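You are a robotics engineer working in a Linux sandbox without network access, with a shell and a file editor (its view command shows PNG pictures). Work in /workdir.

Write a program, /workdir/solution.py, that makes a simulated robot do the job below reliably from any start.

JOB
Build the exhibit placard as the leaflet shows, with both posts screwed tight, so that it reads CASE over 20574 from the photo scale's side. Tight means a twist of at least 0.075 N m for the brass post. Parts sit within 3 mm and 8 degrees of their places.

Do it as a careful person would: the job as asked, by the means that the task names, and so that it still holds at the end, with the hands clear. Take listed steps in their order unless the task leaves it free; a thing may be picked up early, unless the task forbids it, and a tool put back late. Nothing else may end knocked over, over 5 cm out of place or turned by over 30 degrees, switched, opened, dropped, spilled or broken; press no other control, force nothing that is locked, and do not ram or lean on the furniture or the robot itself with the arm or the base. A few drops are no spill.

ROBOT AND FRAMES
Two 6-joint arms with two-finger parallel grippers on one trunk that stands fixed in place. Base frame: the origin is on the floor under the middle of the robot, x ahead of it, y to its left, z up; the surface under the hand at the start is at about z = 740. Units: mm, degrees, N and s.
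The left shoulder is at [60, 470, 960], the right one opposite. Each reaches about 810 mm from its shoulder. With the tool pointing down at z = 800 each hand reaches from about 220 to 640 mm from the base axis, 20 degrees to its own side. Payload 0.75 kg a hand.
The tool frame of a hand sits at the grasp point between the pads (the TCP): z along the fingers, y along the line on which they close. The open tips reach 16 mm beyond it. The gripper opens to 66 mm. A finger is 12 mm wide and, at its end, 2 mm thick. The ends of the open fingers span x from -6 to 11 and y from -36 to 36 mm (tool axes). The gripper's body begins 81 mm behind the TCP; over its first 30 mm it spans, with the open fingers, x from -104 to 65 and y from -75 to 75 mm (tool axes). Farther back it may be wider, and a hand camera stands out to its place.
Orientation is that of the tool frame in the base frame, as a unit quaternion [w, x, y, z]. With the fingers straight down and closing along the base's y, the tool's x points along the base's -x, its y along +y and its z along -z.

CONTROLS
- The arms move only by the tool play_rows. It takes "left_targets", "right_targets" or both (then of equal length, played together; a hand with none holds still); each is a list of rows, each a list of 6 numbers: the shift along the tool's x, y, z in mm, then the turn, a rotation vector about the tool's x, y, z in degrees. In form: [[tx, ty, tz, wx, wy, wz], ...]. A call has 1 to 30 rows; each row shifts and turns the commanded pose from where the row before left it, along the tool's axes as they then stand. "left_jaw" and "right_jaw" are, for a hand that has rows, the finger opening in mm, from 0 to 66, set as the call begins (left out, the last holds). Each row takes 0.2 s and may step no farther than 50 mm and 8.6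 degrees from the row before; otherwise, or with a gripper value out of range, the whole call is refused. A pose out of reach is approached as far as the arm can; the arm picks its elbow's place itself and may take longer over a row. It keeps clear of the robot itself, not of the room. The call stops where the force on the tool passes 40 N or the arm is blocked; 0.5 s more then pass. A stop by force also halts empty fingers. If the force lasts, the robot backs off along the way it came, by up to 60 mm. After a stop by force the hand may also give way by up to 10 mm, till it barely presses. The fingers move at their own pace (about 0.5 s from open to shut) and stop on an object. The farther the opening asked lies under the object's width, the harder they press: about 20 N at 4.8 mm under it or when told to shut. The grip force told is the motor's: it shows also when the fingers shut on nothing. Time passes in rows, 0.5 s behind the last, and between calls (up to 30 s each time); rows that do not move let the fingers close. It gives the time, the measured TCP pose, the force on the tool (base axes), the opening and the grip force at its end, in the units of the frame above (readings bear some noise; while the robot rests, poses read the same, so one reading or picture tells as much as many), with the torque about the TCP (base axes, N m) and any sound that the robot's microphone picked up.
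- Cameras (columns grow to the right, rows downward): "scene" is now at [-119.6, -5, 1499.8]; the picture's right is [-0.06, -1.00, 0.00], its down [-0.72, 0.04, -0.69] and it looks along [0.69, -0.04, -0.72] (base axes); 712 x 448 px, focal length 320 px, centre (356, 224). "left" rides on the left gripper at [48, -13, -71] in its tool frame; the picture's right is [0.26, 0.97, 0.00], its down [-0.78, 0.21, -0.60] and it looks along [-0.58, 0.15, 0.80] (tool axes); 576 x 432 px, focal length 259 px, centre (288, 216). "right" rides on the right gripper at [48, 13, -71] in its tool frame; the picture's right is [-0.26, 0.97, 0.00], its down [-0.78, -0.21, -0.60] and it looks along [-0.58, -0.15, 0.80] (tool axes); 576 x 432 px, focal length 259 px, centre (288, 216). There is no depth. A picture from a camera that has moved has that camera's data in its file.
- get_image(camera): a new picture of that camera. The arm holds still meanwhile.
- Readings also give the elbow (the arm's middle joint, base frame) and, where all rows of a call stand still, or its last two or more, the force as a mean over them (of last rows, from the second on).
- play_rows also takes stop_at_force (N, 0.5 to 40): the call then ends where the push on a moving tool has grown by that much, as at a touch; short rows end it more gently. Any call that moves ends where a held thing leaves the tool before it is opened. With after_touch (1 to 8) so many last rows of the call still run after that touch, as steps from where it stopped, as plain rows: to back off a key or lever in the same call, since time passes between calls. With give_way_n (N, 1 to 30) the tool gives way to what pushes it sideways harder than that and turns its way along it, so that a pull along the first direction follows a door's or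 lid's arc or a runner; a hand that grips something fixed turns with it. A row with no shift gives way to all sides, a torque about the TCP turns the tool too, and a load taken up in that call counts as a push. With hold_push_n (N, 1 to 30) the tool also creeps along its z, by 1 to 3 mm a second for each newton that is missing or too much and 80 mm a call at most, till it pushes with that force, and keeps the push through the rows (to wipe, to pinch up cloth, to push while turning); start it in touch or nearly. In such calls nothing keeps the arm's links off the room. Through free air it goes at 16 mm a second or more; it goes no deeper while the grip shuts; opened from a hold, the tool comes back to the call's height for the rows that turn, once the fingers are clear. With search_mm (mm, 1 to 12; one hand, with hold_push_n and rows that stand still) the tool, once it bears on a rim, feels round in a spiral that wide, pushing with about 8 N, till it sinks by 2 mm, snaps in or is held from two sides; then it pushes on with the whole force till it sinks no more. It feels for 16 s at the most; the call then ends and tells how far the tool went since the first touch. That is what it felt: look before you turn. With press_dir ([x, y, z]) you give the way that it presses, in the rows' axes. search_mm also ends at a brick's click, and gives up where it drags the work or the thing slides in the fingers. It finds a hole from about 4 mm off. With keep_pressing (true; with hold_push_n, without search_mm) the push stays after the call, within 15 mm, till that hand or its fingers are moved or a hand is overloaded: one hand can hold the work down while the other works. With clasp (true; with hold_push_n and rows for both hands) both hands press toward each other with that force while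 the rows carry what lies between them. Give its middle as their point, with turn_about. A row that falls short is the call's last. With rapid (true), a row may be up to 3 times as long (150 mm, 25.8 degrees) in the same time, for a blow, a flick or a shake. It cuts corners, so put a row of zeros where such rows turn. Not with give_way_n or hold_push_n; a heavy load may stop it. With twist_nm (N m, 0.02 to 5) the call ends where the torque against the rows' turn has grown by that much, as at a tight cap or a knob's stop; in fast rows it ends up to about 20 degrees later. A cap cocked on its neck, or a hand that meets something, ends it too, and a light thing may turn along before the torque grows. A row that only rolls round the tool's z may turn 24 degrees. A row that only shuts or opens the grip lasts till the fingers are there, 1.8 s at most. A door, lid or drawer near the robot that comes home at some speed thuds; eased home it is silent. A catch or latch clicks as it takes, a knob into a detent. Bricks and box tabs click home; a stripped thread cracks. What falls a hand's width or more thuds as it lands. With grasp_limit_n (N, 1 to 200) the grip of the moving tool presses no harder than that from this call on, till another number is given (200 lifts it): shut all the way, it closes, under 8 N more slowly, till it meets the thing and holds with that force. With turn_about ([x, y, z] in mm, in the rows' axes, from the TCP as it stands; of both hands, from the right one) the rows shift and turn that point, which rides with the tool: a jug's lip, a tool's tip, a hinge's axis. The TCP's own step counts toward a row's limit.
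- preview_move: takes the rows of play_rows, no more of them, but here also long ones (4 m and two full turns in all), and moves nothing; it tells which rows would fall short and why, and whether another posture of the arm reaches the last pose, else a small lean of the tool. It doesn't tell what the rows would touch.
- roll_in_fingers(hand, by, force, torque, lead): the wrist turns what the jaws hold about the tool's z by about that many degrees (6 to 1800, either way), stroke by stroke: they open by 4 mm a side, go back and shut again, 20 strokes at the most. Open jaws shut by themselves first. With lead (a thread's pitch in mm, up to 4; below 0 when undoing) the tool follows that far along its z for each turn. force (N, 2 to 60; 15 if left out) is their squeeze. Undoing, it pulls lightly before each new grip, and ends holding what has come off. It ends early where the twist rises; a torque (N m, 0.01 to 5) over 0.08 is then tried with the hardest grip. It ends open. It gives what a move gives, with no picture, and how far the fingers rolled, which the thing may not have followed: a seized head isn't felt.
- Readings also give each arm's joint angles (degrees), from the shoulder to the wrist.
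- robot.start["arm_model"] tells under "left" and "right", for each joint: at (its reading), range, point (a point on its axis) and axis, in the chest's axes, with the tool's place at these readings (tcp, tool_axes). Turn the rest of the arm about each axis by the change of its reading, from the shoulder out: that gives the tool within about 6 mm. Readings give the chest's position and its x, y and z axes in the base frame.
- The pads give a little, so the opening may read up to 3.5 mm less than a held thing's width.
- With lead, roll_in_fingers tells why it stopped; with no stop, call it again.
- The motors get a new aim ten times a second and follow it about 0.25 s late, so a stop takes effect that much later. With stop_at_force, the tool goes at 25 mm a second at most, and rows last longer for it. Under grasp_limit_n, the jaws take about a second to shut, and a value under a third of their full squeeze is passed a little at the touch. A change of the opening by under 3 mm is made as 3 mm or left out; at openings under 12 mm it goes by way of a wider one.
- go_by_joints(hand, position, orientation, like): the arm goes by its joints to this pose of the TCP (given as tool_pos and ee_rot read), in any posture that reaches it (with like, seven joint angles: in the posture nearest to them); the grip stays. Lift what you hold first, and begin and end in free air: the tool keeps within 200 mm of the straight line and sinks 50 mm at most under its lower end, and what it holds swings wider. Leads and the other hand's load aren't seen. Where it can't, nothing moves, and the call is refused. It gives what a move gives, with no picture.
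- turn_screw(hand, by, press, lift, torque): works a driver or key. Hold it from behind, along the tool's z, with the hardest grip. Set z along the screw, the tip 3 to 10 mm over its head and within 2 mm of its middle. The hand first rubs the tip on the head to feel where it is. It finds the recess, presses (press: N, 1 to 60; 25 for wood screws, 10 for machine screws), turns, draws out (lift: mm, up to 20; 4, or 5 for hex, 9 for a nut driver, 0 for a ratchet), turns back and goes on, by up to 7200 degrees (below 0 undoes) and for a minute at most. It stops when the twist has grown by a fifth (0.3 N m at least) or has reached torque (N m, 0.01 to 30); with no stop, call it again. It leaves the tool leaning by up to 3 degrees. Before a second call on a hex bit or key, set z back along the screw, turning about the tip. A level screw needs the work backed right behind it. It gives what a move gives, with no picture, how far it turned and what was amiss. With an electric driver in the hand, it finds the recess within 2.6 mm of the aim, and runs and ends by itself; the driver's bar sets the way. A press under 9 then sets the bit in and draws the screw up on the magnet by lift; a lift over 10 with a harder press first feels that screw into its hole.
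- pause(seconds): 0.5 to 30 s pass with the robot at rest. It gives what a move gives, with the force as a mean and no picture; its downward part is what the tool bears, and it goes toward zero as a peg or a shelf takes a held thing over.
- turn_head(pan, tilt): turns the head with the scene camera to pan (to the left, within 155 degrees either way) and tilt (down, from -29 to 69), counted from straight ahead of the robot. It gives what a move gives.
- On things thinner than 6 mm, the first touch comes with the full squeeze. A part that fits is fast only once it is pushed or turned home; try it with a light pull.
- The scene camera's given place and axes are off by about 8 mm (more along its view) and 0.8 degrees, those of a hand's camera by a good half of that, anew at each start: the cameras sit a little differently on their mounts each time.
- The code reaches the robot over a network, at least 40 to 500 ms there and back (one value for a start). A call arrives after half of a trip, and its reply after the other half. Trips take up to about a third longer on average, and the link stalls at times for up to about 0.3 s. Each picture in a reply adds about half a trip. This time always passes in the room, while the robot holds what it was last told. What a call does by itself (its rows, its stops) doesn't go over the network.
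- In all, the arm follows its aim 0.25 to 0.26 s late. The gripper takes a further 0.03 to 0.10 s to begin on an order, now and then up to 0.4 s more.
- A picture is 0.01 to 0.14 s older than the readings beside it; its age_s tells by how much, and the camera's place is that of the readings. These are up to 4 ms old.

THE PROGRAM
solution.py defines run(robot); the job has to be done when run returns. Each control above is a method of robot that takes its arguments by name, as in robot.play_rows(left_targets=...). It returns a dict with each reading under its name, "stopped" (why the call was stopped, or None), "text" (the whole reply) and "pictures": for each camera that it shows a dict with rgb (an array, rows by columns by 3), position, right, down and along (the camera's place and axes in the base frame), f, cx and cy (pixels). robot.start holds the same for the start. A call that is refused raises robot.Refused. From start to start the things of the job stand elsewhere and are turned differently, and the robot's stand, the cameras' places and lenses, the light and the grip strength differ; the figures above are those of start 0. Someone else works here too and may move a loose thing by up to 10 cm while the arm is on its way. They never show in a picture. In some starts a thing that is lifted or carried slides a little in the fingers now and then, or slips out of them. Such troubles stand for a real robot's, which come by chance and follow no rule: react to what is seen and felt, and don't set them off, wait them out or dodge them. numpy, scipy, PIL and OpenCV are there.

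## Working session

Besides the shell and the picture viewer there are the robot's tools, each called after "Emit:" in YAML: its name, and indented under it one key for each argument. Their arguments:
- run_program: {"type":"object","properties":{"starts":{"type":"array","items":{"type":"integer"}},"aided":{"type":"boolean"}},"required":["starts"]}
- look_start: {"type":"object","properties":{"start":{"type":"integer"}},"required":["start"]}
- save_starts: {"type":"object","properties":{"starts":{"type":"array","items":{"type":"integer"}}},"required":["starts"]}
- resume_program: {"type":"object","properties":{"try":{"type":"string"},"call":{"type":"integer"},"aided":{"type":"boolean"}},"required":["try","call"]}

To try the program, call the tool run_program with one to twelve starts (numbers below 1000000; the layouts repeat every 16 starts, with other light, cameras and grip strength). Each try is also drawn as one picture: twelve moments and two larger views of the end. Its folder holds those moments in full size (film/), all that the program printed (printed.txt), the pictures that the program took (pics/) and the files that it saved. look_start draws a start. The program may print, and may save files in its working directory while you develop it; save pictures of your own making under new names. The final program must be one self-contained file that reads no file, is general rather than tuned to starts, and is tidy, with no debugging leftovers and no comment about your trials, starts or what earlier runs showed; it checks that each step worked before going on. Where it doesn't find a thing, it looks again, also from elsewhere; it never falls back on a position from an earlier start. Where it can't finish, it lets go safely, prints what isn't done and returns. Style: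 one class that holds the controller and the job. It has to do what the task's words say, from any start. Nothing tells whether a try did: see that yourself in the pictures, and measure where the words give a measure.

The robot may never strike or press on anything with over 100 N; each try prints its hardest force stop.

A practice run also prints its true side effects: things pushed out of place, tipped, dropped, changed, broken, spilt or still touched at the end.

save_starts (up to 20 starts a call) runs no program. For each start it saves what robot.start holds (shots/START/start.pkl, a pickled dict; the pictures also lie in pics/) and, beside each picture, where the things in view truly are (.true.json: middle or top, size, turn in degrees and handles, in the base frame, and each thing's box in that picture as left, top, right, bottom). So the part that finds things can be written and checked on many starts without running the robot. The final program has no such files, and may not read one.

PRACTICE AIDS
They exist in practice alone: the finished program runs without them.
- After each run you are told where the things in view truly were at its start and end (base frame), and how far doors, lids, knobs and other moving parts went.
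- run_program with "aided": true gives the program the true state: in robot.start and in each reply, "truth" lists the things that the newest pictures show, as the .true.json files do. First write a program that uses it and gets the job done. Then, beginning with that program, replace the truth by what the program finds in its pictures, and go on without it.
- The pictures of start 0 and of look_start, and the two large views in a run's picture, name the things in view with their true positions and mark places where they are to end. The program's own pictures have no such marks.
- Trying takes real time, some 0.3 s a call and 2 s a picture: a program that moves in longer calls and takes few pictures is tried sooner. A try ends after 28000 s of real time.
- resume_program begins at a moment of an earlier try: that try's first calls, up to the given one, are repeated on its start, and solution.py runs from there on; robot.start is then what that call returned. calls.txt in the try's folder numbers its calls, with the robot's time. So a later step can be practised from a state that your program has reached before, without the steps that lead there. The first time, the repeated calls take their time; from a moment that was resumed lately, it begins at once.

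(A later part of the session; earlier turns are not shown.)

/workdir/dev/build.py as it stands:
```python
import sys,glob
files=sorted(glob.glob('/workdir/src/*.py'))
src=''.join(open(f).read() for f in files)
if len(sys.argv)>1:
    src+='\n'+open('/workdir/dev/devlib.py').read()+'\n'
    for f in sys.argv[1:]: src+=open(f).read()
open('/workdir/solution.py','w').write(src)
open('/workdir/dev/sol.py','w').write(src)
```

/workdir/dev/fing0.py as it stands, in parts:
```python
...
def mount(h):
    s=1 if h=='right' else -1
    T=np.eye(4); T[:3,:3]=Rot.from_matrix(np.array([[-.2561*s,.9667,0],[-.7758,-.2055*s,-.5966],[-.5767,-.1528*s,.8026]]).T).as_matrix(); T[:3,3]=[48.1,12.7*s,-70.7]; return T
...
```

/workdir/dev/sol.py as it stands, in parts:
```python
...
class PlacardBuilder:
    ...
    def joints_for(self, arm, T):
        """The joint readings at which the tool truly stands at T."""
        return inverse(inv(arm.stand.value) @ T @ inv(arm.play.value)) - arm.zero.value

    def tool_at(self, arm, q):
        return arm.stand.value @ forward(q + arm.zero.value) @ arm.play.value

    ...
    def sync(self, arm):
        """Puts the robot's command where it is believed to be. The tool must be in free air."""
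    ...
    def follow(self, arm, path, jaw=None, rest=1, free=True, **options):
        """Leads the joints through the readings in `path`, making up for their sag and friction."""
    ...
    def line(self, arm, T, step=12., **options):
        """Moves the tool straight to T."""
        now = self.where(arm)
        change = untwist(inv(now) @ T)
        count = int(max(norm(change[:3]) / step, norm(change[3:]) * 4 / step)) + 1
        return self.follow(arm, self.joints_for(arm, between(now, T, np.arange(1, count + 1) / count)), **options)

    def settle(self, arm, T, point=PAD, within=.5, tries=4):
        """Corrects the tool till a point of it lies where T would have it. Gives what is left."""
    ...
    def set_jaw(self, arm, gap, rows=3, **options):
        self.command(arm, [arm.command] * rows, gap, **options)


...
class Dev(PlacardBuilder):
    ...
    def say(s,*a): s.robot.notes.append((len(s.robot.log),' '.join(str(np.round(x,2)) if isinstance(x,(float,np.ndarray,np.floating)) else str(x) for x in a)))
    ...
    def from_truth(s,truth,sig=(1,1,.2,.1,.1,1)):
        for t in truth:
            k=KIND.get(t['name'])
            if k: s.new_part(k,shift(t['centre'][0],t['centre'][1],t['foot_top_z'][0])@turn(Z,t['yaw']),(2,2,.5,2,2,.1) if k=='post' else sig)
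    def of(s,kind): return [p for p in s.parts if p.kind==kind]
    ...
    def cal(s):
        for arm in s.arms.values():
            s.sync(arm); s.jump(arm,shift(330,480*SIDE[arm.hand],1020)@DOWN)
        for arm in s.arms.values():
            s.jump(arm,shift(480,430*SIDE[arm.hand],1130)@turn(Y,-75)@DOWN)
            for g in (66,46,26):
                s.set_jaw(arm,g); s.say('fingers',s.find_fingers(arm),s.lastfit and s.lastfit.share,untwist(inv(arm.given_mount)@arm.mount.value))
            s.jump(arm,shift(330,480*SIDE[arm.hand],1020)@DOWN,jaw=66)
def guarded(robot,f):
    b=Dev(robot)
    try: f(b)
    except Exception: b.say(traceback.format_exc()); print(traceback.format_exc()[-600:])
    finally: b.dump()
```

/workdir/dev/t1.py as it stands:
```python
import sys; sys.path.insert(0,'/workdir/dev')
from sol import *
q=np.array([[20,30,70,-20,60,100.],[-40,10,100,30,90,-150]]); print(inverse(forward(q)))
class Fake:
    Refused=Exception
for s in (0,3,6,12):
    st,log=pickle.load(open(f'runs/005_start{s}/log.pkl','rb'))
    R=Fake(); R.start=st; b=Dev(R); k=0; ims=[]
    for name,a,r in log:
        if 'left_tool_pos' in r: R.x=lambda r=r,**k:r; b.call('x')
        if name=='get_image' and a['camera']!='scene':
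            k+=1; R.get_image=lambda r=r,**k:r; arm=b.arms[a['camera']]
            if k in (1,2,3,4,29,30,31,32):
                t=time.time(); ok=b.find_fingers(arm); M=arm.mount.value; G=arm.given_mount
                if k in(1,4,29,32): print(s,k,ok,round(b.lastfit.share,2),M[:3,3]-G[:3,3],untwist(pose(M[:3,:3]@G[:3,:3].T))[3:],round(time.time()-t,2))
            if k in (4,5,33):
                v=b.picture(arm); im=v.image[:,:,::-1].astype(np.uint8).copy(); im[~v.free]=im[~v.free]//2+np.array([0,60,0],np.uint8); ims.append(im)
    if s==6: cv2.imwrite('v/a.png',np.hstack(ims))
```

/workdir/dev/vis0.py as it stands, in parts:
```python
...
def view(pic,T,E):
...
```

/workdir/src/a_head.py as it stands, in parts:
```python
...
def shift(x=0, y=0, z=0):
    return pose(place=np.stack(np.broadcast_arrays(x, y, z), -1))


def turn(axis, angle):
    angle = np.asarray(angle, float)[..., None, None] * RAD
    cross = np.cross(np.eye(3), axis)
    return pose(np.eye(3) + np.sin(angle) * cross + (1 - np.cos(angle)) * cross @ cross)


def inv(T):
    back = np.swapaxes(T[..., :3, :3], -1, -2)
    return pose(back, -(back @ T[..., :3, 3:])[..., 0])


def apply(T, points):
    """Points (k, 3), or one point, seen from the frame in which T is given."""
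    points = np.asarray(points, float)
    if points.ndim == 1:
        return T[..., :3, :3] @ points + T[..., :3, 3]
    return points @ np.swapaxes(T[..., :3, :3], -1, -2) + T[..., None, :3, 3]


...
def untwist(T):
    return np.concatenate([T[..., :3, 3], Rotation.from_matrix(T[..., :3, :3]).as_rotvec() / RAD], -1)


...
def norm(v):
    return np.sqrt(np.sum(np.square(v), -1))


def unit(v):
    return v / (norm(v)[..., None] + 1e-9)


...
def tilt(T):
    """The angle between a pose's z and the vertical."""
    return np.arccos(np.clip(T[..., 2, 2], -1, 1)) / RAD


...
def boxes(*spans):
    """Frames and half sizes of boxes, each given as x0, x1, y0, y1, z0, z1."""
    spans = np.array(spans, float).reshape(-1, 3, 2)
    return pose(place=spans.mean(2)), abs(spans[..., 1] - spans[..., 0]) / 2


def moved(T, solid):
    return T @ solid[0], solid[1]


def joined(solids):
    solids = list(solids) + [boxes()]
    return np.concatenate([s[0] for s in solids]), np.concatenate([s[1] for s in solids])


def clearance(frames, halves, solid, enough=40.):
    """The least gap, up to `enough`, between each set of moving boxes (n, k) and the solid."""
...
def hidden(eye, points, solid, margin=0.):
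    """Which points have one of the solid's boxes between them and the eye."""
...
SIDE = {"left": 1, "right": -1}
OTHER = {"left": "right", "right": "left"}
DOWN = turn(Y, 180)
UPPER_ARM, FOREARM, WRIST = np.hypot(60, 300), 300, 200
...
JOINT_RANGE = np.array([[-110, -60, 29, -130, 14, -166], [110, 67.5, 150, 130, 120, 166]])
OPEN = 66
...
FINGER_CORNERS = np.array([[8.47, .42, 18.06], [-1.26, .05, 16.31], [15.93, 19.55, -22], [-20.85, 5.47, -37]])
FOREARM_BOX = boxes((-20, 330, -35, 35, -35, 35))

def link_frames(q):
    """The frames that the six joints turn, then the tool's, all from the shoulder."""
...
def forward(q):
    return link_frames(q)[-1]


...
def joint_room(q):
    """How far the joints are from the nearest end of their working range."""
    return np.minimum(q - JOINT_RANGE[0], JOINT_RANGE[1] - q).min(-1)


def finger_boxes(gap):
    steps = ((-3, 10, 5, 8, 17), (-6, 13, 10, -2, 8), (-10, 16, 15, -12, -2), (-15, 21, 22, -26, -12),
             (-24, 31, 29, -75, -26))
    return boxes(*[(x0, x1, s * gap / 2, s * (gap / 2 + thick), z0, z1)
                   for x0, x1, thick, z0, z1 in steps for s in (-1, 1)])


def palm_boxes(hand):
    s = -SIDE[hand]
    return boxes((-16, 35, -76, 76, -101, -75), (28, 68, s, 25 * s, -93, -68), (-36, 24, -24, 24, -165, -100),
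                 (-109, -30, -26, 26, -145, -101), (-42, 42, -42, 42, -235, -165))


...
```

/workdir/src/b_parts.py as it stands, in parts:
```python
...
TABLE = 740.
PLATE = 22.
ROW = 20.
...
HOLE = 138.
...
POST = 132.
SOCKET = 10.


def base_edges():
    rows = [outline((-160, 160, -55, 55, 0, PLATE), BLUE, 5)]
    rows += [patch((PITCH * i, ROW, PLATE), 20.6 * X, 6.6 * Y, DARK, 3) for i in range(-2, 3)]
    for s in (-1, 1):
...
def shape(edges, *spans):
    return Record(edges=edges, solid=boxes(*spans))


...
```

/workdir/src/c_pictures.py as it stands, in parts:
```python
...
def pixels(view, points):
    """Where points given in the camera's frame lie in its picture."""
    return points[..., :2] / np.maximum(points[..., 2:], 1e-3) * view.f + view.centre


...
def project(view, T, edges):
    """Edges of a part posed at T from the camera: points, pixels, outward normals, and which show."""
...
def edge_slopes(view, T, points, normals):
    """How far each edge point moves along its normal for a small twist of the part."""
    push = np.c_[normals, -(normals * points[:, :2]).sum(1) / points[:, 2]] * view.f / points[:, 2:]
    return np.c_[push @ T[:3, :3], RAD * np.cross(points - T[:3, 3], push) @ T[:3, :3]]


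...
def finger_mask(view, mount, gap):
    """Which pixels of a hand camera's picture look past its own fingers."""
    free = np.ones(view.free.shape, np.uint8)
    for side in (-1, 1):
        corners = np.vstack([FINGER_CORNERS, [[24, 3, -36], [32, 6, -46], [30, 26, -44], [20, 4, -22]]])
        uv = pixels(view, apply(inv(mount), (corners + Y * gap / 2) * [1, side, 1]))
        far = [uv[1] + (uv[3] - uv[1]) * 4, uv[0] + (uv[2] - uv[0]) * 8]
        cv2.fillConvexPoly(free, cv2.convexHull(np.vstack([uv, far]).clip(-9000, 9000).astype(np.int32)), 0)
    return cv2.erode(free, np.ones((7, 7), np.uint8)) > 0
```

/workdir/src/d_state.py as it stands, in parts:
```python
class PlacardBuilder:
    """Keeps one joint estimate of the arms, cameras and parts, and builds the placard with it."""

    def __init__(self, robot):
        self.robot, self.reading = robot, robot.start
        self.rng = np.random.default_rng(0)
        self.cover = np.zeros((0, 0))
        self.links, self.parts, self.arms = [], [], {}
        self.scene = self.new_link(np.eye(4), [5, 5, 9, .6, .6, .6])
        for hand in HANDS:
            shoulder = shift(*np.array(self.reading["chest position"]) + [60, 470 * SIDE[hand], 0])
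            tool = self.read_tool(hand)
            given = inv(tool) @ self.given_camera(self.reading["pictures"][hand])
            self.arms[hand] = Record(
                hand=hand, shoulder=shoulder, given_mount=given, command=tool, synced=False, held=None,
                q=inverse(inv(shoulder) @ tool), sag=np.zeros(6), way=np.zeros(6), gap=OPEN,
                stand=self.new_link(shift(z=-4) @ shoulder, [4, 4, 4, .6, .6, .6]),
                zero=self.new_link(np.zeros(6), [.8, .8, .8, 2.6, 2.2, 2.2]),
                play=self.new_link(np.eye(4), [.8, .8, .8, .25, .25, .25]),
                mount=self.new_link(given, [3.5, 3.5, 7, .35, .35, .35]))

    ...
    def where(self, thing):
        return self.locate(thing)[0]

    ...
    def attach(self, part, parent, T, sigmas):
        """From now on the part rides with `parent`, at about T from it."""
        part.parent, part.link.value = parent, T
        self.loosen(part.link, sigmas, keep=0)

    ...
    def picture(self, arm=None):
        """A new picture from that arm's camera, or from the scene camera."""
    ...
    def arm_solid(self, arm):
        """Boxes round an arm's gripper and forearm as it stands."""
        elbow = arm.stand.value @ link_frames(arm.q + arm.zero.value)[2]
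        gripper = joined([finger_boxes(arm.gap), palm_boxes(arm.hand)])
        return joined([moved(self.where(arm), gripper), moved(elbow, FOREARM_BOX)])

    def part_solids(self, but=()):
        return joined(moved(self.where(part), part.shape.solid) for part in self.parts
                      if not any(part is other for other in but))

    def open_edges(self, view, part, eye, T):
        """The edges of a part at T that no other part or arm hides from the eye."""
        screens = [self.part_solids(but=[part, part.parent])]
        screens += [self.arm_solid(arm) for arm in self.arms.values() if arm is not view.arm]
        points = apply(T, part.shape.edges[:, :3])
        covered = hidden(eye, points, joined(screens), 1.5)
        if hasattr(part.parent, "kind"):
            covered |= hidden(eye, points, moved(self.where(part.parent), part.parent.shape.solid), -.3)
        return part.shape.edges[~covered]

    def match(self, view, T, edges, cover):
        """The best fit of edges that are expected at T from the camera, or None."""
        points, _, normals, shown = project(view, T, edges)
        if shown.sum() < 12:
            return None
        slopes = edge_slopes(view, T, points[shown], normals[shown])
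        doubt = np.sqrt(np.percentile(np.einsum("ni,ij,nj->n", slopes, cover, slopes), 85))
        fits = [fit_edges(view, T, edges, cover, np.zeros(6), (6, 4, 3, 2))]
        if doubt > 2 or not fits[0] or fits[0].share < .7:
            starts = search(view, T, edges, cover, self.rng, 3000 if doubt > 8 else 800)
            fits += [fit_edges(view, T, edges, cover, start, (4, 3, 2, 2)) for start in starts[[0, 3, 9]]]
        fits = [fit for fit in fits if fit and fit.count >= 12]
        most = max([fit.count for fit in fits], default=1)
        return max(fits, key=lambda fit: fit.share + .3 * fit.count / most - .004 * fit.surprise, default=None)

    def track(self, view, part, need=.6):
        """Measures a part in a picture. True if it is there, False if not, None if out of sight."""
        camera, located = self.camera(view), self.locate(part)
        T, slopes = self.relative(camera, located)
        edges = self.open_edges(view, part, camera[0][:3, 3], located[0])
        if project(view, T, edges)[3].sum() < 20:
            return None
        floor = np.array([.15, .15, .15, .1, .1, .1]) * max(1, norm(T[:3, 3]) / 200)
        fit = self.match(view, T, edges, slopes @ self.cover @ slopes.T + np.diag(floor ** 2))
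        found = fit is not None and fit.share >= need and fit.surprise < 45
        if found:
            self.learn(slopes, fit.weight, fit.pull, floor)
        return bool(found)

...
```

View /workdir/v/a.png

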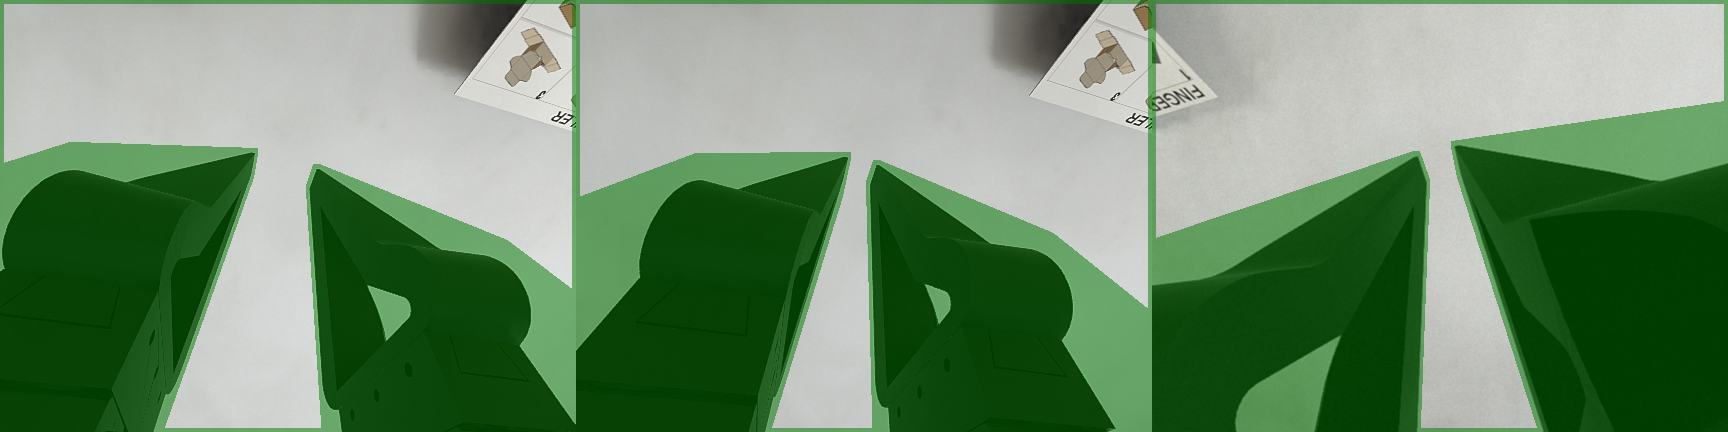

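```bash
cd /workdir/src; python3 - <<'E'
s=open('c_pictures.py').read()
a=s.index("        corners = np.vstack([FINGER_CORNERS"); b=s.index("    return cv2.erode(free")
s=s[:a]+'''        corners = np.vstack([FINGER_CORNERS, FINGER_KNUCKLE])
        uv = pixels(view, apply(inv(mount), (corners + Y * gap / 2) * [1, side, 1]))
        far = [uv[1] + (uv[3] - uv[1]) * 4, uv[0] + (uv[2] - uv[0]) * 8]
        for hull in (uv[:4], uv[3:]):
            cv2.fillConvexPoly(free, cv2.convexHull(np.vstack([hull, far]).clip(-9000, 9000).astype(np.int32)), 0)
'''+s[b:]
open('c_pictures.py','w').write(s)
s=open('a_head.py').read()
s=s.replace("FOREARM_BOX =","FINGER_KNUCKLE = np.array([[25, 3, -36], [31, 5, -46], [25, 24, -37], [30, 27, -46], [19, 3, -28]])\nFOREARM_BOX =")
open('a_head.py','w').write(s)
s=open('b_parts.py').read()
s=s.replace("SOCKET = 10.\n","""SOCKET = 10.

# The table, the leaflets that stand along its back, and the other kits at its two ends.
ROOM = boxes((150, 1200, -1200, 1200, TABLE - 200, TABLE), (785, 1200, -1200, 1200, TABLE, TABLE + 270),
             (150, 1200, 680, 1200, TABLE, TABLE + 80), (150, 1200, -1200, -600, TABLE, TABLE + 160))
""")
open('b_parts.py','w').write(s)
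s=open('d_state.py').read()
s=s.replace("self.links, self.parts, self.arms = [], [], {}","self.links, self.parts, self.arms = [], [], {}\n        self.furniture = [ROOM]")
open('d_state.py','w').write(s)
E
cat > f_travel.py <<'E'
    # ------------------------------------------------------------ free ways

    def room(self, arm, q, gap, but=(), load=None, enough=40.):
        """The clearance of the arm and what it holds, for each of the joint readings q."""
        if load is None:
            load = moved(arm.held.link.value, arm.held.shape.solid) if arm.held else boxes()
        frames, halves = joined([finger_boxes(gap), palm_boxes(arm.hand), load])
        links = link_frames(q + arm.zero.value)
        frames = np.concatenate([(links[-1] @ arm.play.value)[:, None] @ frames, links[2][:, None] @ FOREARM_BOX[0]], 1)
        around = [self.part_solids(but=[arm.held, *but]), self.arm_solid(self.arms[OTHER[arm.hand]])]
        return clearance(arm.stand.value @ frames, np.vstack([halves, FOREARM_BOX[1]]),
                         joined(self.furniture + around), enough)

    def within_reach(self, arm, T, limit=594.):
        """The pose T, drawn toward the shoulder if the arm would be stretched there."""
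        wrist = T[:3, 3] - WRIST * T[:3, 2] - arm.stand.value[:3, 3]
        excess = norm(wrist[:2]) - np.sqrt(max(limit ** 2 - wrist[2] ** 2, 0))
        return shift(*-unit(wrist[:2]) * max(excess, 0)) @ T

    @staticmethod
    def eased(corners, pace=1.):
        """Joint readings, one for each row, that start and stop gently at each corner."""
        path = []
        for a, b in zip(corners, corners[1:]):
            step = untwist(inv(forward(a)) @ forward(b))
            size = max(norm(step[:3]) / 26, norm(step[3:]) / 5, abs(b - a).max() / 5.5) / pace
            if size > .02:
                count = int(size) + 2
                path.append(a + np.outer(1 - np.cos(np.arange(1, count + 1) * np.pi / count), b - a) / 2)
        return np.vstack(path) if path else corners[-1][None]

    def travel(self, arm, T, jaw=None, pace=1.):
        """Takes the tool to T on a way that keeps clear of everything known."""
        self.sync(arm)
        gap = max(arm.gap, jaw or 0)
        ends = arm.q, self.joints_for(arm, T)
        near = self.room(arm, np.array(ends), gap)

        def raised(q, height, back=0.):
            tool = shift(z=height) @ self.tool_at(arm, q)
            inward = unit(arm.stand.value[:2, 3] - tool[:2, 3])
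            q = self.joints_for(arm, self.within_reach(arm, shift(*inward * back) @ tool))
            return np.clip(q, *JOINT_RANGE)

        lifts = ((0, 0), (45, 0), (90, 0), (150, 0), (210, 0), (90, 90), (180, 120), (270, 120))
        options = sorted(itertools.product(lifts, repeat=2), key=lambda pair: np.sum(pair))
        best = None
        for first, last in options:
            corners = [ends[0], raised(ends[0], *first) if first[0] else ends[0],
                       raised(ends[1], *last) if last[0] else ends[1], ends[1]]
            path = self.eased(corners, .8)
            places = self.tool_at(arm, np.vstack([ends[0], path]))[:, :3, 3]
            gone = np.cumsum(norm(np.diff(places, axis=0)))
            wanted = np.minimum(np.minimum(near[0] + .15 * gone, near[1] + .15 * (gone[-1] - gone)) - 2, 26)
            spare = (self.room(arm, path, gap, enough=28.) - wanted).min()
            if best is None or spare > best[0]:
                best = spare, corners
            if spare >= 0:
                break
        if best[0] < -18:
            raise Setback("no free way for the %s arm" % arm.hand)
        if not self.follow(arm, self.eased(best[1], pace), jaw, rest=2):
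            raise Setback("the %s arm was stopped on its way" % arm.hand)

    def park(self, arm):
        """Draws an arm back to its own side, out of the other's way and the scene camera's view."""
        rest = shift(300, 520 * SIDE[arm.hand], 1030) @ DOWN
        if norm(self.where(arm)[:3, 3] - rest[:3, 3]) > 60:
            self.travel(arm, rest, OPEN)

    # ------------------------------------------------------------ looking

    def viewpoint(self, arm, point, parts, distance, elevation=(35, 85), azimuth=(-180, 180), count=900):
        """A tool pose from which that arm's camera sees most of the parts round a point, and its merit."""
        draw = self.rng.uniform
        aim = turn(X, -draw(8, 24, count)) @ turn(Y, draw(-12, 12, count))
        cameras = (shift(*point) @ turn(Z, draw(*azimuth, count)) @ turn(Y, 90 - draw(*elevation, count))
                   @ shift(z=draw(*distance, count)) @ DOWN @ turn(Z, draw(-180, 180, count)) @ aim)
        tools = cameras @ inv(arm.mount.value)
        q = self.joints_for(arm, tools)
        effort = abs(q - arm.q) @ [.012, .012, .012, .006, .008, .005] + np.maximum(tilt(tools @ DOWN) - 45, 0) / 30
        fit = np.flatnonzero(joint_room(q) > 4)
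        fit = fit[np.argsort(effort[fit])[:120]]
        fit = fit[self.room(arm, q[fit], OPEN, enough=26.) > 24][:36]
        lens = Record(f=arm.view.f, centre=arm.view.centre, free=arm.view.inside, arm=arm)
        lens.free = cv2.erode((finger_mask(lens, arm.mount.value, OPEN) & lens.free).astype(np.uint8),
                              np.ones((21, 21), np.uint8)) > 0
        merit = -effort[fit]
        for part in parts:
            T = self.where(part)
            few = part.shape.edges[self.rng.permutation(len(part.shape.edges))[:160]]
            covered = self.screened(lens, part, cameras[fit, :3, 3], apply(T, few[:, :3]))
            for i, camera in enumerate(cameras[fit]):
                points, _, normals, shown = project(lens, inv(camera) @ T, few)
                shown &= ~covered[i]
                slopes = edge_slopes(lens, inv(camera) @ T, points[shown], normals[shown]) * [1, 1, 1, .7, .7, .7]
                merit[i] += np.linalg.slogdet(np.eye(6) + slopes.T @ slopes / 8)[1] / 2 + 2 * shown.mean()
        return (tools[fit[merit.argmax()]], merit.max()) if len(fit) else (None, -np.inf)

    def look(self, arms, point, parts, distance, **angles):
        """Takes a picture of the parts with the best placed of the given empty hands."""
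        choices = [(*self.viewpoint(arm, point, parts, distance, **angles), arm) for arm in arms]
        T, _, arm = max(choices, key=lambda choice: choice[1])
        if T is None:
            return None
        self.travel(arm, T, OPEN)
        return self.picture(arm)

E
python3 - <<'E'
s=open('d_state.py').read()
a=s.index("    def open_edges("); b=s.index("    def match(")
s=s[:a]+'''    def screened(self, view, part, eyes, points):
        """For each eye, which points of a part lie behind another part or the other arm."""
        holder = [part.parent] if hasattr(part.parent, "kind") else []
        screens = joined([self.part_solids(but=[part] + holder)]
                         + [self.arm_solid(arm) for arm in self.arms.values() if arm is not view.arm])
        seat = joined(moved(self.where(other), other.shape.solid) for other in holder)
        return [hidden(eye, points, screens, 1.5) | hidden(eye, points, seat, -.3) for eye in eyes]

'''+s[b:]
s=s.replace('''        edges = self.open_edges(view, part, camera[0][:3, 3], located[0])
''','''        edges = part.shape.edges
        edges = edges[~self.screened(view, part, [camera[0][:3, 3]], apply(located[0], edges[:, :3]))[0]]
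''')
s=s.replace('class PlacardBuilder:','''# ---------------------------------------------------------------- the controller and the job

Setback = RuntimeError


class PlacardBuilder:''')
open('d_state.py','w').write(s)
E
cd ..; cat > dev/e5.py <<'E'
def exp(b):
    b.from_truth(b.robot.start['truth']); b.cal()
    base=b.of('base')[0]; L,R=b.arms['left'],b.arms['right']
    def all_(v):
        for p in b.parts: b.track(v,p)
    for arm in (L,R):
        for k,(d,x) in enumerate((((260,320),0),((180,240),90),((180,260),20))):
            v=b.look([arm],apply(b.where(base),[-x*SIDE[arm.hand],0,20]),[base],d); all_(v)
        if arm is L: b.park(arm)
    post=min(b.of('post'),key=lambda p:norm(b.where(p)[:2,3]-[60,-470]))
    for k in range(2):
        v=b.look([R],apply(b.where(post),[0,0,90]),b.of('post'),(150,200),elevation=(30,55)); all_(v)
    P=b.where(post); P=shift(*P[:3,3])
    G=shift(z=POST-8)@turn(Z,-60)@DOWN@shift(-3)
    b.travel(R,P@G@shift(z=-50),jaw=36); all_(b.picture(R))
    P=shift(*apply(b.where(post),[0,0,POST-8]))@shift(z=8-POST)
    b.line(R,P@G); b.say('settle',b.settle(R,P@G)); all_(b.picture(R))
    b.set_jaw(R,0,4); b.say('gap',R.gap,b.reading['right_grasp_force'],b.reading['right_force'])
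    b.attach(post,R,inv(G),[1.5,.3,1,.7,2,.01]); R.held=post
    b.line(R,shift(z=60)@P@G,step=8); all_(b.picture(R)); b.say('inhand',untwist(G@post.link.value),R.gap)
    H=b.where(base)@shift(HOLE,ROW,PLATE)
    b.travel(R,shift(400,-130,860)@G); all_(b.picture(R))
    for el in ((0,15),(20,40)):
        v=b.look([L],apply(b.where(post),[0,0,60]),[post],(130,200),elevation=el)
        if v: all_(v)
    b.park(L)
    for h in (30,12,4):
        T=shift(*H[:3,3])@shift(z=h)@inv(post.link.value)
        (b.travel if h==30 else b.line)(R,T); b.say('settle',b.settle(R,T,post.link.value[:3,3]))
        v=b.picture(R); b.track(v,post); b.track(v,base); b.say('rel',untwist(inv(b.where(base)@shift(HOLE,ROW,PLATE))@b.where(post)))
    v=b.look([L],H[:3,3]+[0,0,30],[post,base],(150,250),elevation=(15,40))
    if v: all_(v)
    b.say('rel',untwist(inv(b.where(base)@shift(HOLE,ROW,PLATE))@b.where(post)))
def run(robot): guarded(robot,exp)
E
python3 dev/build.py dev/e5.py; rm -f v/*.png; python3 dev/t1.py >/dev/null; python3 -c "
import sys; sys.path.insert(0,'dev'); import sol"
```

```text
(no output)
```

Emit:
run_program:
  starts: [0]
  aided: true

```text
start 0: the program ran to its end; ended at 149 s after 77 calls; force stops 0; side effects: ep post1 is still touched; picture: runs/009_start0/film.png
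truly, at the start (base frame, mm): placard base middle [445.0, -22.0, 754.0], turned -96.0 degrees; number tile middle [310.0, 300.0, 765.0], turned 176.0 degrees; number tile middle [594.0, 287.0, 765.0], turned -42.0 degrees; number tile middle [314.0, 466.0, 765.0], turned 105.0 degrees; number tile middle [318.0, 374.0, 765.0], turned -73.0 degrees; number tile middle [330.0, 169.0, 765.0], turned -6.0 degrees; letter tile middle [443.0, 495.0, 765.0], turned 0.0 degrees; letter tile middle [634.0, 401.0, 765.0], turned 60.0 degrees; letter tile middle [659.0, 241.0, 765.0], turned 106.0 degrees; letter tile middle [632.0, 195.0, 765.0], turned -178.0 degrees; letter rail middle [303.0, -11.0, 749.0], turned -103.0 degrees; title bar middle [580.0, -52.0, 758.0], turned -94.0 degrees; photo scale middle [366.0, -392.0, 748.0], turned 109.0 degrees; brass post middle [495.0, -272.0, 812.0], turned -105.0 degrees; brass post middle [479.0, -330.0, 812.0], turned -105.0 degrees; tile block middle [450.0, 315.0, 748.0], turned -90.0 degrees
truly, at the end (base frame, mm): placard base middle [445.0, -22.0, 754.0], turned -96.0 degrees; number tile middle [310.0, 300.0, 765.0], turned 176.0 degrees; number tile middle [594.0, 287.0, 765.0], turned -42.0 degrees; number tile middle [314.0, 466.0, 765.0], turned 105.0 degrees; number tile middle [318.0, 374.0, 765.0], turned -73.0 degrees; number tile middle [330.0, 169.0, 765.0], turned -6.0 degrees; letter tile middle [443.0, 495.0, 765.0], turned 0.0 degrees; letter rail middle [303.0, -11.0, 749.0], turned -103.0 degrees; title bar middle [580.0, -52.0, 758.0], turned -94.0 degrees; photo scale middle [366.0, -392.0, 748.0], turned 109.0 degrees; brass post middle [494.0, -274.0, 812.0], turned -108.0 degrees; brass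 post middle [450.0, -164.0, 835.0], turned -105.0 degrees; post block middle [485.0, -303.0, 758.0], turned -108.0 degrees; leaflet middle [803.0, -31.0, 873.0], turned -88.0 degrees; tile block middle [450.0, 315.0, 748.0], turned -90.0 degrees; jar lid middle [450.0, -555.0, 747.0], turned -90.0 degrees
```

```bash
cd /workdir; grep -v "number\|letter" runs/009_start0/notes.txt | cut -c1-150; python3 dev/show.py 009_start0 40-77 3 1
```

```text
2    <play_rows> left joints allow a turn about the tool's z of: [170.0, -170.0]
4    <play_rows> right joints allow a turn about the tool's z of: [170.0, -170.0]
5    <play_rows> left joints allow a turn about the tool's z of: [260.0, -90.0]
6    <play_rows> left joints allow a turn about the tool's z of: [260.0, -90.0]
7 fingers True 1.0 [-2.7  -0.44  4.89  0.08  0.4   0.04]
8    <play_rows> left joints allow a turn about the tool's z of: [260.0, -90.0]
9 fingers True 1.0 [-2.71 -0.37  4.97  0.14  0.42  0.04]
10    <play_rows> left joints allow a turn about the tool's z of: [260.0, -90.0]
11 fingers True 1.0 [-2.72 -0.33  4.94  0.15  0.44  0.04]
12    <play_rows> left joints allow a turn about the tool's z of: [170.0, -170.0]
13    <play_rows> right joints allow a turn about the tool's z of: [90.0, -260.0]
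14    <play_rows> right joints allow a turn about the tool's z of: [90.0, -260.0]
15 fingers True 1.0 [ 0.89  1.17  3.19 -0.19 -0.34 -0.13]
16    <play_rows> right joints allow a turn about the tool's z of: [90.0, -260.0]
17 fingers True 1.0 [ 0.94  1.19  3.29 -0.18 -0.38 -0.13]
18    <play_rows> right joints allow a turn about the tool's z of: [90.0, -260.0]
19 fingers True 1.0 [ 0.98  1.2   3.26 -0.17 -0.41 -0.13]
20    <play_rows> right joints allow a turn about the tool's z of: [170.0, -170.0]
21    <play_rows> left joints allow a turn about the tool's z of: [170.0, -180.0]
22    track l base 0 True 0.96 n551 s1 [-2.2  3.5 -6.4  0.7  1.3 -1.2]
22    track l title 11 True 0.65 n107 s1 [-1.   0.1 -0.5 -0.1 -0.   1.1]
22    track l scale 12 True 0.97 n154 s3 [ 0.9  0.6 -2.5 -0.3 -0.1 -0.5]
23    <play_rows> left joints allow a turn about the tool's z of: [150.0, -190.0]
24    track l base 0 True 0.85 n451 s1 [-1.1 -0.9 -0.9  0.1  0.2 -0. ]
24    track l title 11 True 0.71 n102 s2 [-0.3  0.2 -0.6 -0.1  0.1 -0.4]
25    <play_rows> left joints allow a turn about the tool's z of: [130.0, -210.0]
26    track l base 0 True 0.84 n439 s1 [ 1.8 -0.   1.3  0.1 -0.2 -0.1]
26    track l rail 10 True 0.91 n107 s7 [-1.7 -0.8 -1.5  0.3  0.  -0.3]
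26    track l title 11 True 0.75 n116 s3 [-0.1  0.8 -0.8 -0.2  0.1  0. ]
26    track l scale 12 True 0.99 n122 s0 [-0.1  0.4 -0.3 -0.1 -0.   0. ]
26    track l post 13 True 0.77 n34 s1 [ 0.5 -0.6 -0.5  0.5  0.3 -0. ]
26    track l post 14 True 0.82 n36 s1 [-0.3  0.5 -0.5  0.9  0.4  0. ]
27    <play_rows> left joints allow a turn about the tool's z of: [160.0, -180.0]
28    <play_rows> right joints allow a turn about the tool's z of: [160.0, -180.0]
29    track r base 0 True 0.91 n516 s3 [  3.7   0.3 -11.    1.4  -2.1   2.9]
29    track r title 11 True 0.62 n106 s2 [ 0.2  0.1 -0.7  0.   0.  -0.2]
30    <play_rows> right joints allow a turn about the tool's z of: [160.0, -180.0]
31    track r base 0 True 0.94 n480 s1 [-0.3 -0.6  1.1 -0.3  0.1 -0. ]
31    track r title 11 False 0.56 n94 s1 [ 0.  -0.1 -0.5 -0.1 -0.   0.1]
32    <play_rows> right joints allow a turn about the tool's z of: [250.0, -90.0]
33    track r base 0 True 0.85 n400 s5 [-2.2  0.8  1.7  0.4  0.1 -0.1]
33    track r rail 10 False 1.00 n61 s45 [ 1.   1.  -2.5  0.2  0.4  0.2]
33    track r title 11 True 0.84 n86 s3 [-0.1  0.7 -0.1  0.   0.1  0.1]
34    <play_rows> right joints allow a turn about the tool's z of: [280.0, -70.0]
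35    track r base 0 True 0.72 n358 s0 [-1.  -0.6  1.3  0.1  0.2  0.2]
35    track r rail 10 True 0.92 n314 s16 [ 0.5  0.7 -3.2  0.5  0.3  0.2]
35    track r title 11 True 1.00 n25 s3 [-0.6 -0.7  0.1  0.1  0.  -0.3]
35    track r scale 12 True 0.96 n69 s6 [-1.4  0.  -1.5 -0.1  0.   0. ]
35    track r post 13 True 0.80 n35 s0 [-0.3  0.4  0.1  0.4 -0.2  0. ]
35    track r post 14 True 0.95 n42 s2 [ 0.3 -1.1 -0.8 -0.4 -0.5 -0. ]
36    <play_rows> right joints allow a turn about the tool's z of: [330.0, -10.0]
37    track r base 0 True 0.84 n92 s3 [-1.1 -2.3  1.1 -0.5  0.2 -0.2]
37    track r scale 12 True 1.00 n125 s4 [ 1.   0.3 -2.1 -0.3 -0.1 -0.2]
37    track r post 13 True 0.96 n43 s2 [ 1.8  1.  -0.6  0.5 -1.2  0. ]
37    track r post 14 True 0.91 n40 s3 [ 1.5  1.9 -0.4  1.2 -0.9  0. ]
38    <play_rows> right joints allow a turn about the tool's z of: [200.0, -140.0]
39    <play_rows> right joints allow a turn about the tool's z of: [90.0, -250.0]
40    track r scale 12 True 1.00 n111 s5 [ 0.4  2.7 -1.7  0.2 -0.  -0.1]
40    track r post 14 True 0.93 n42 s2 [1.1 1.4 0.7 0.1 0.  0. ]
41    <play_rows> right joints allow a turn about the tool's z of: [90.0, -250.0]
42    <play_rows> right joints allow a turn about the tool's z of: [90.0, -250.0]
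43    <play_rows> right joints allow a turn about the tool's z of: [90.0, -250.0]
44    <play_rows> right joints allow a turn about the tool's z of: [90.0, -250.0]
45    <play_rows> right joints allow a turn about the tool's z of: [90.0, -250.0]
45 settle 1.6
46    track r scale 12 True 1.00 n97 s6 [-0.1  1.2 -1.7 -0.1  0.1 -0. ]
46    track r post 14 True 0.89 n40 s3 [-0.3  0.8  1.   0.   0.1 -0. ]
47    <play_rows> right joints allow a turn about the tool's z of: [90.0, -250.0]
47 gap 11.2 20.4 [-3.1, -1.1, 0.1]
48    <play_rows> right joints allow a turn about the tool's z of: [90.0, -250.0]
49    track r scale 12 True 1.00 n120 s1 [-0.   0.8 -0.6  0.1  0.  -0. ]
49    track r post 13 True 0.87 n20 s26 [ 2.5  1.5 -0.2 -0.6  0.5 -0.1]
49 inhand [-0.  0.  0.  0.  0.  0.] 11.2
50    <play_rows> right joints allow a turn about the tool's z of: [70.0, -270.0]
51    track r base 0 True 1.00 n187 s6 [-1.1 -3.6  1.  -0.3  0.1 -0. ]
51    track r rail 10 True 0.98 n53 s2 [ 0.5  0.4 -0.6  0.1 -0.   0.2]
51    track r title 11 True 0.82 n97 s2 [ 0.3 -0.1 -0.8  0.1 -0.1  0. ]
52    <play_rows> left joints allow a turn about the tool's z of: [90.0, -250.0]
53    track l base 0 True 0.93 n51 s0 [ 0.8  0.3  0.2  0.1 -0.1 -0. ]
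53    track l rail 10 True 0.92 n34 s1 [-0.3  0.3 -0.3  0.1  0.1 -0.1]
53    track l title 11 True 1.00 n39 s2 [-0.4 -0.1 -0.6 -0.1  0.1  0.1]
53    track l scale 12 True 0.96 n152 s1 [-0.4 -0.5 -0.1 -0.  -0.   0.1]
53    track l post 13 True 0.84 n37 s0 [ 0.2 -0.2 -0.2  0.1  0.  -0. ]
53    track l post 14 True 0.62 n24 s2 [-1.2  0.1  1.5  0.   0.9  0. ]
54    <play_rows> left joints allow a turn about the tool's z of: [150.0, -190.0]
55    <play_rows> left joints allow a turn about the tool's z of: [200.0, -140.0]
56    track l base 0 True 0.97 n309 s1 [-0.2 -1.1  0.1 -0.2 -0.   0.2]
56    track l rail 10 True 0.94 n161 s2 [ 0.3  0.5 -0.9  0.2  0.1 -0.1]
56    track l title 11 True 0.60 n111 s1 [ 0.2  0.1 -0.   0.1  0.1 -0.1]
56    track l scale 12 True 0.97 n153 s0 [-0.   0.1  0.2  0.   0.1 -0.1]
56    track l post 14 True 0.71 n30 s4 [ 0.3 -0.2 -0.7  0.4 -0.6 -0. ]
57    <play_rows> left joints allow a turn about the tool's z of: [160.0, -180.0]
58    <play_rows> right joints allow a turn about the tool's z of: [70.0, -270.0]
59    <play_rows> right joints allow a turn about the tool's z of: [70.0, -270.0]
60    <play_rows> right joints allow a turn about the tool's z of: [70.0, -270.0]
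61    <play_rows> right joints allow a turn about the tool's z of: [70.0, -270.0]
62    <play_rows> right joints allow a turn about the tool's z of: [70.0, -270.0]
62 settle 2.0
63    track r base 0 True 0.99 n93 s3 [ 0.3 -0.7  0.8 -0.1 -0.1 -0.1]
63 rel [ 1.11  0.03 28.59  0.01 -0.23 96.47]
64    <play_rows> right joints allow a turn about the tool's z of: [70.0, -270.0]
65    <play_rows> right joints allow a turn about the tool's z of: [70.0, -270.0]
66    <play_rows> right joints allow a turn about the tool's z of: [70.0, -270.0]
67    <play_rows> right joints allow a turn about the tool's z of: [70.0, -270.0]
68    <play_rows> right joints allow a turn about the tool's z of: [70.0, -270.0]
68 settle 2.27
69    track r base 0 True 0.98 n96 s0 [ 0.2 -0.2  0.2  0.  -0.   0. ]
69 rel [-1.69 -2.76 11.31  0.08  0.5  96.42]
70    <play_rows> right joints allow a turn about the tool's z of: [70.0, -270.0]
71    <play_rows> right joints allow a turn about the tool's z of: [70.0, -270.0]
72    <play_rows> right joints allow a turn about the tool's z of: [70.0, -270.0]
73    <play_rows> right joints allow a turn about the tool's z of: [70.0, -270.0]
74    <play_rows> right joints allow a turn about the tool's z of: [70.0, -270.0]
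74 settle 0.7
75    track r base 0 True 0.99 n94 s0 [ 0.2 -0.2  0.1  0.  -0.1 -0. ]
75 rel [ 0.6  -2.27  3.39 -0.02  0.12 96.55]
76    <play_rows> left joints allow a turn about the tool's z of: [170.0, -180.0]
77    track l base 0 True 0.84 n276 s0 [-0.2  0.1  0.1 -0.1 -0.   0. ]
77    track l title 11 True 0.76 n75 s0 [ 0.1  0.  -0.2 -0.   0.1 -0. ]
77    track l scale 12 True 0.99 n156 s0 [-0.2  0.3 -0.1 -0.   0.  -0.1]
77    track l post 14 True 0.69 n27 s2 [-0.5 -0.1  0.4  0.3 -0.  -0. ]
77 rel [ 1.03 -1.28  4.19  0.36  0.26 96.49]
77 cpu 8.57 clock 149.0
[40, 46, 49, 51, 53, 56, 63, 69, 75, 77]
```

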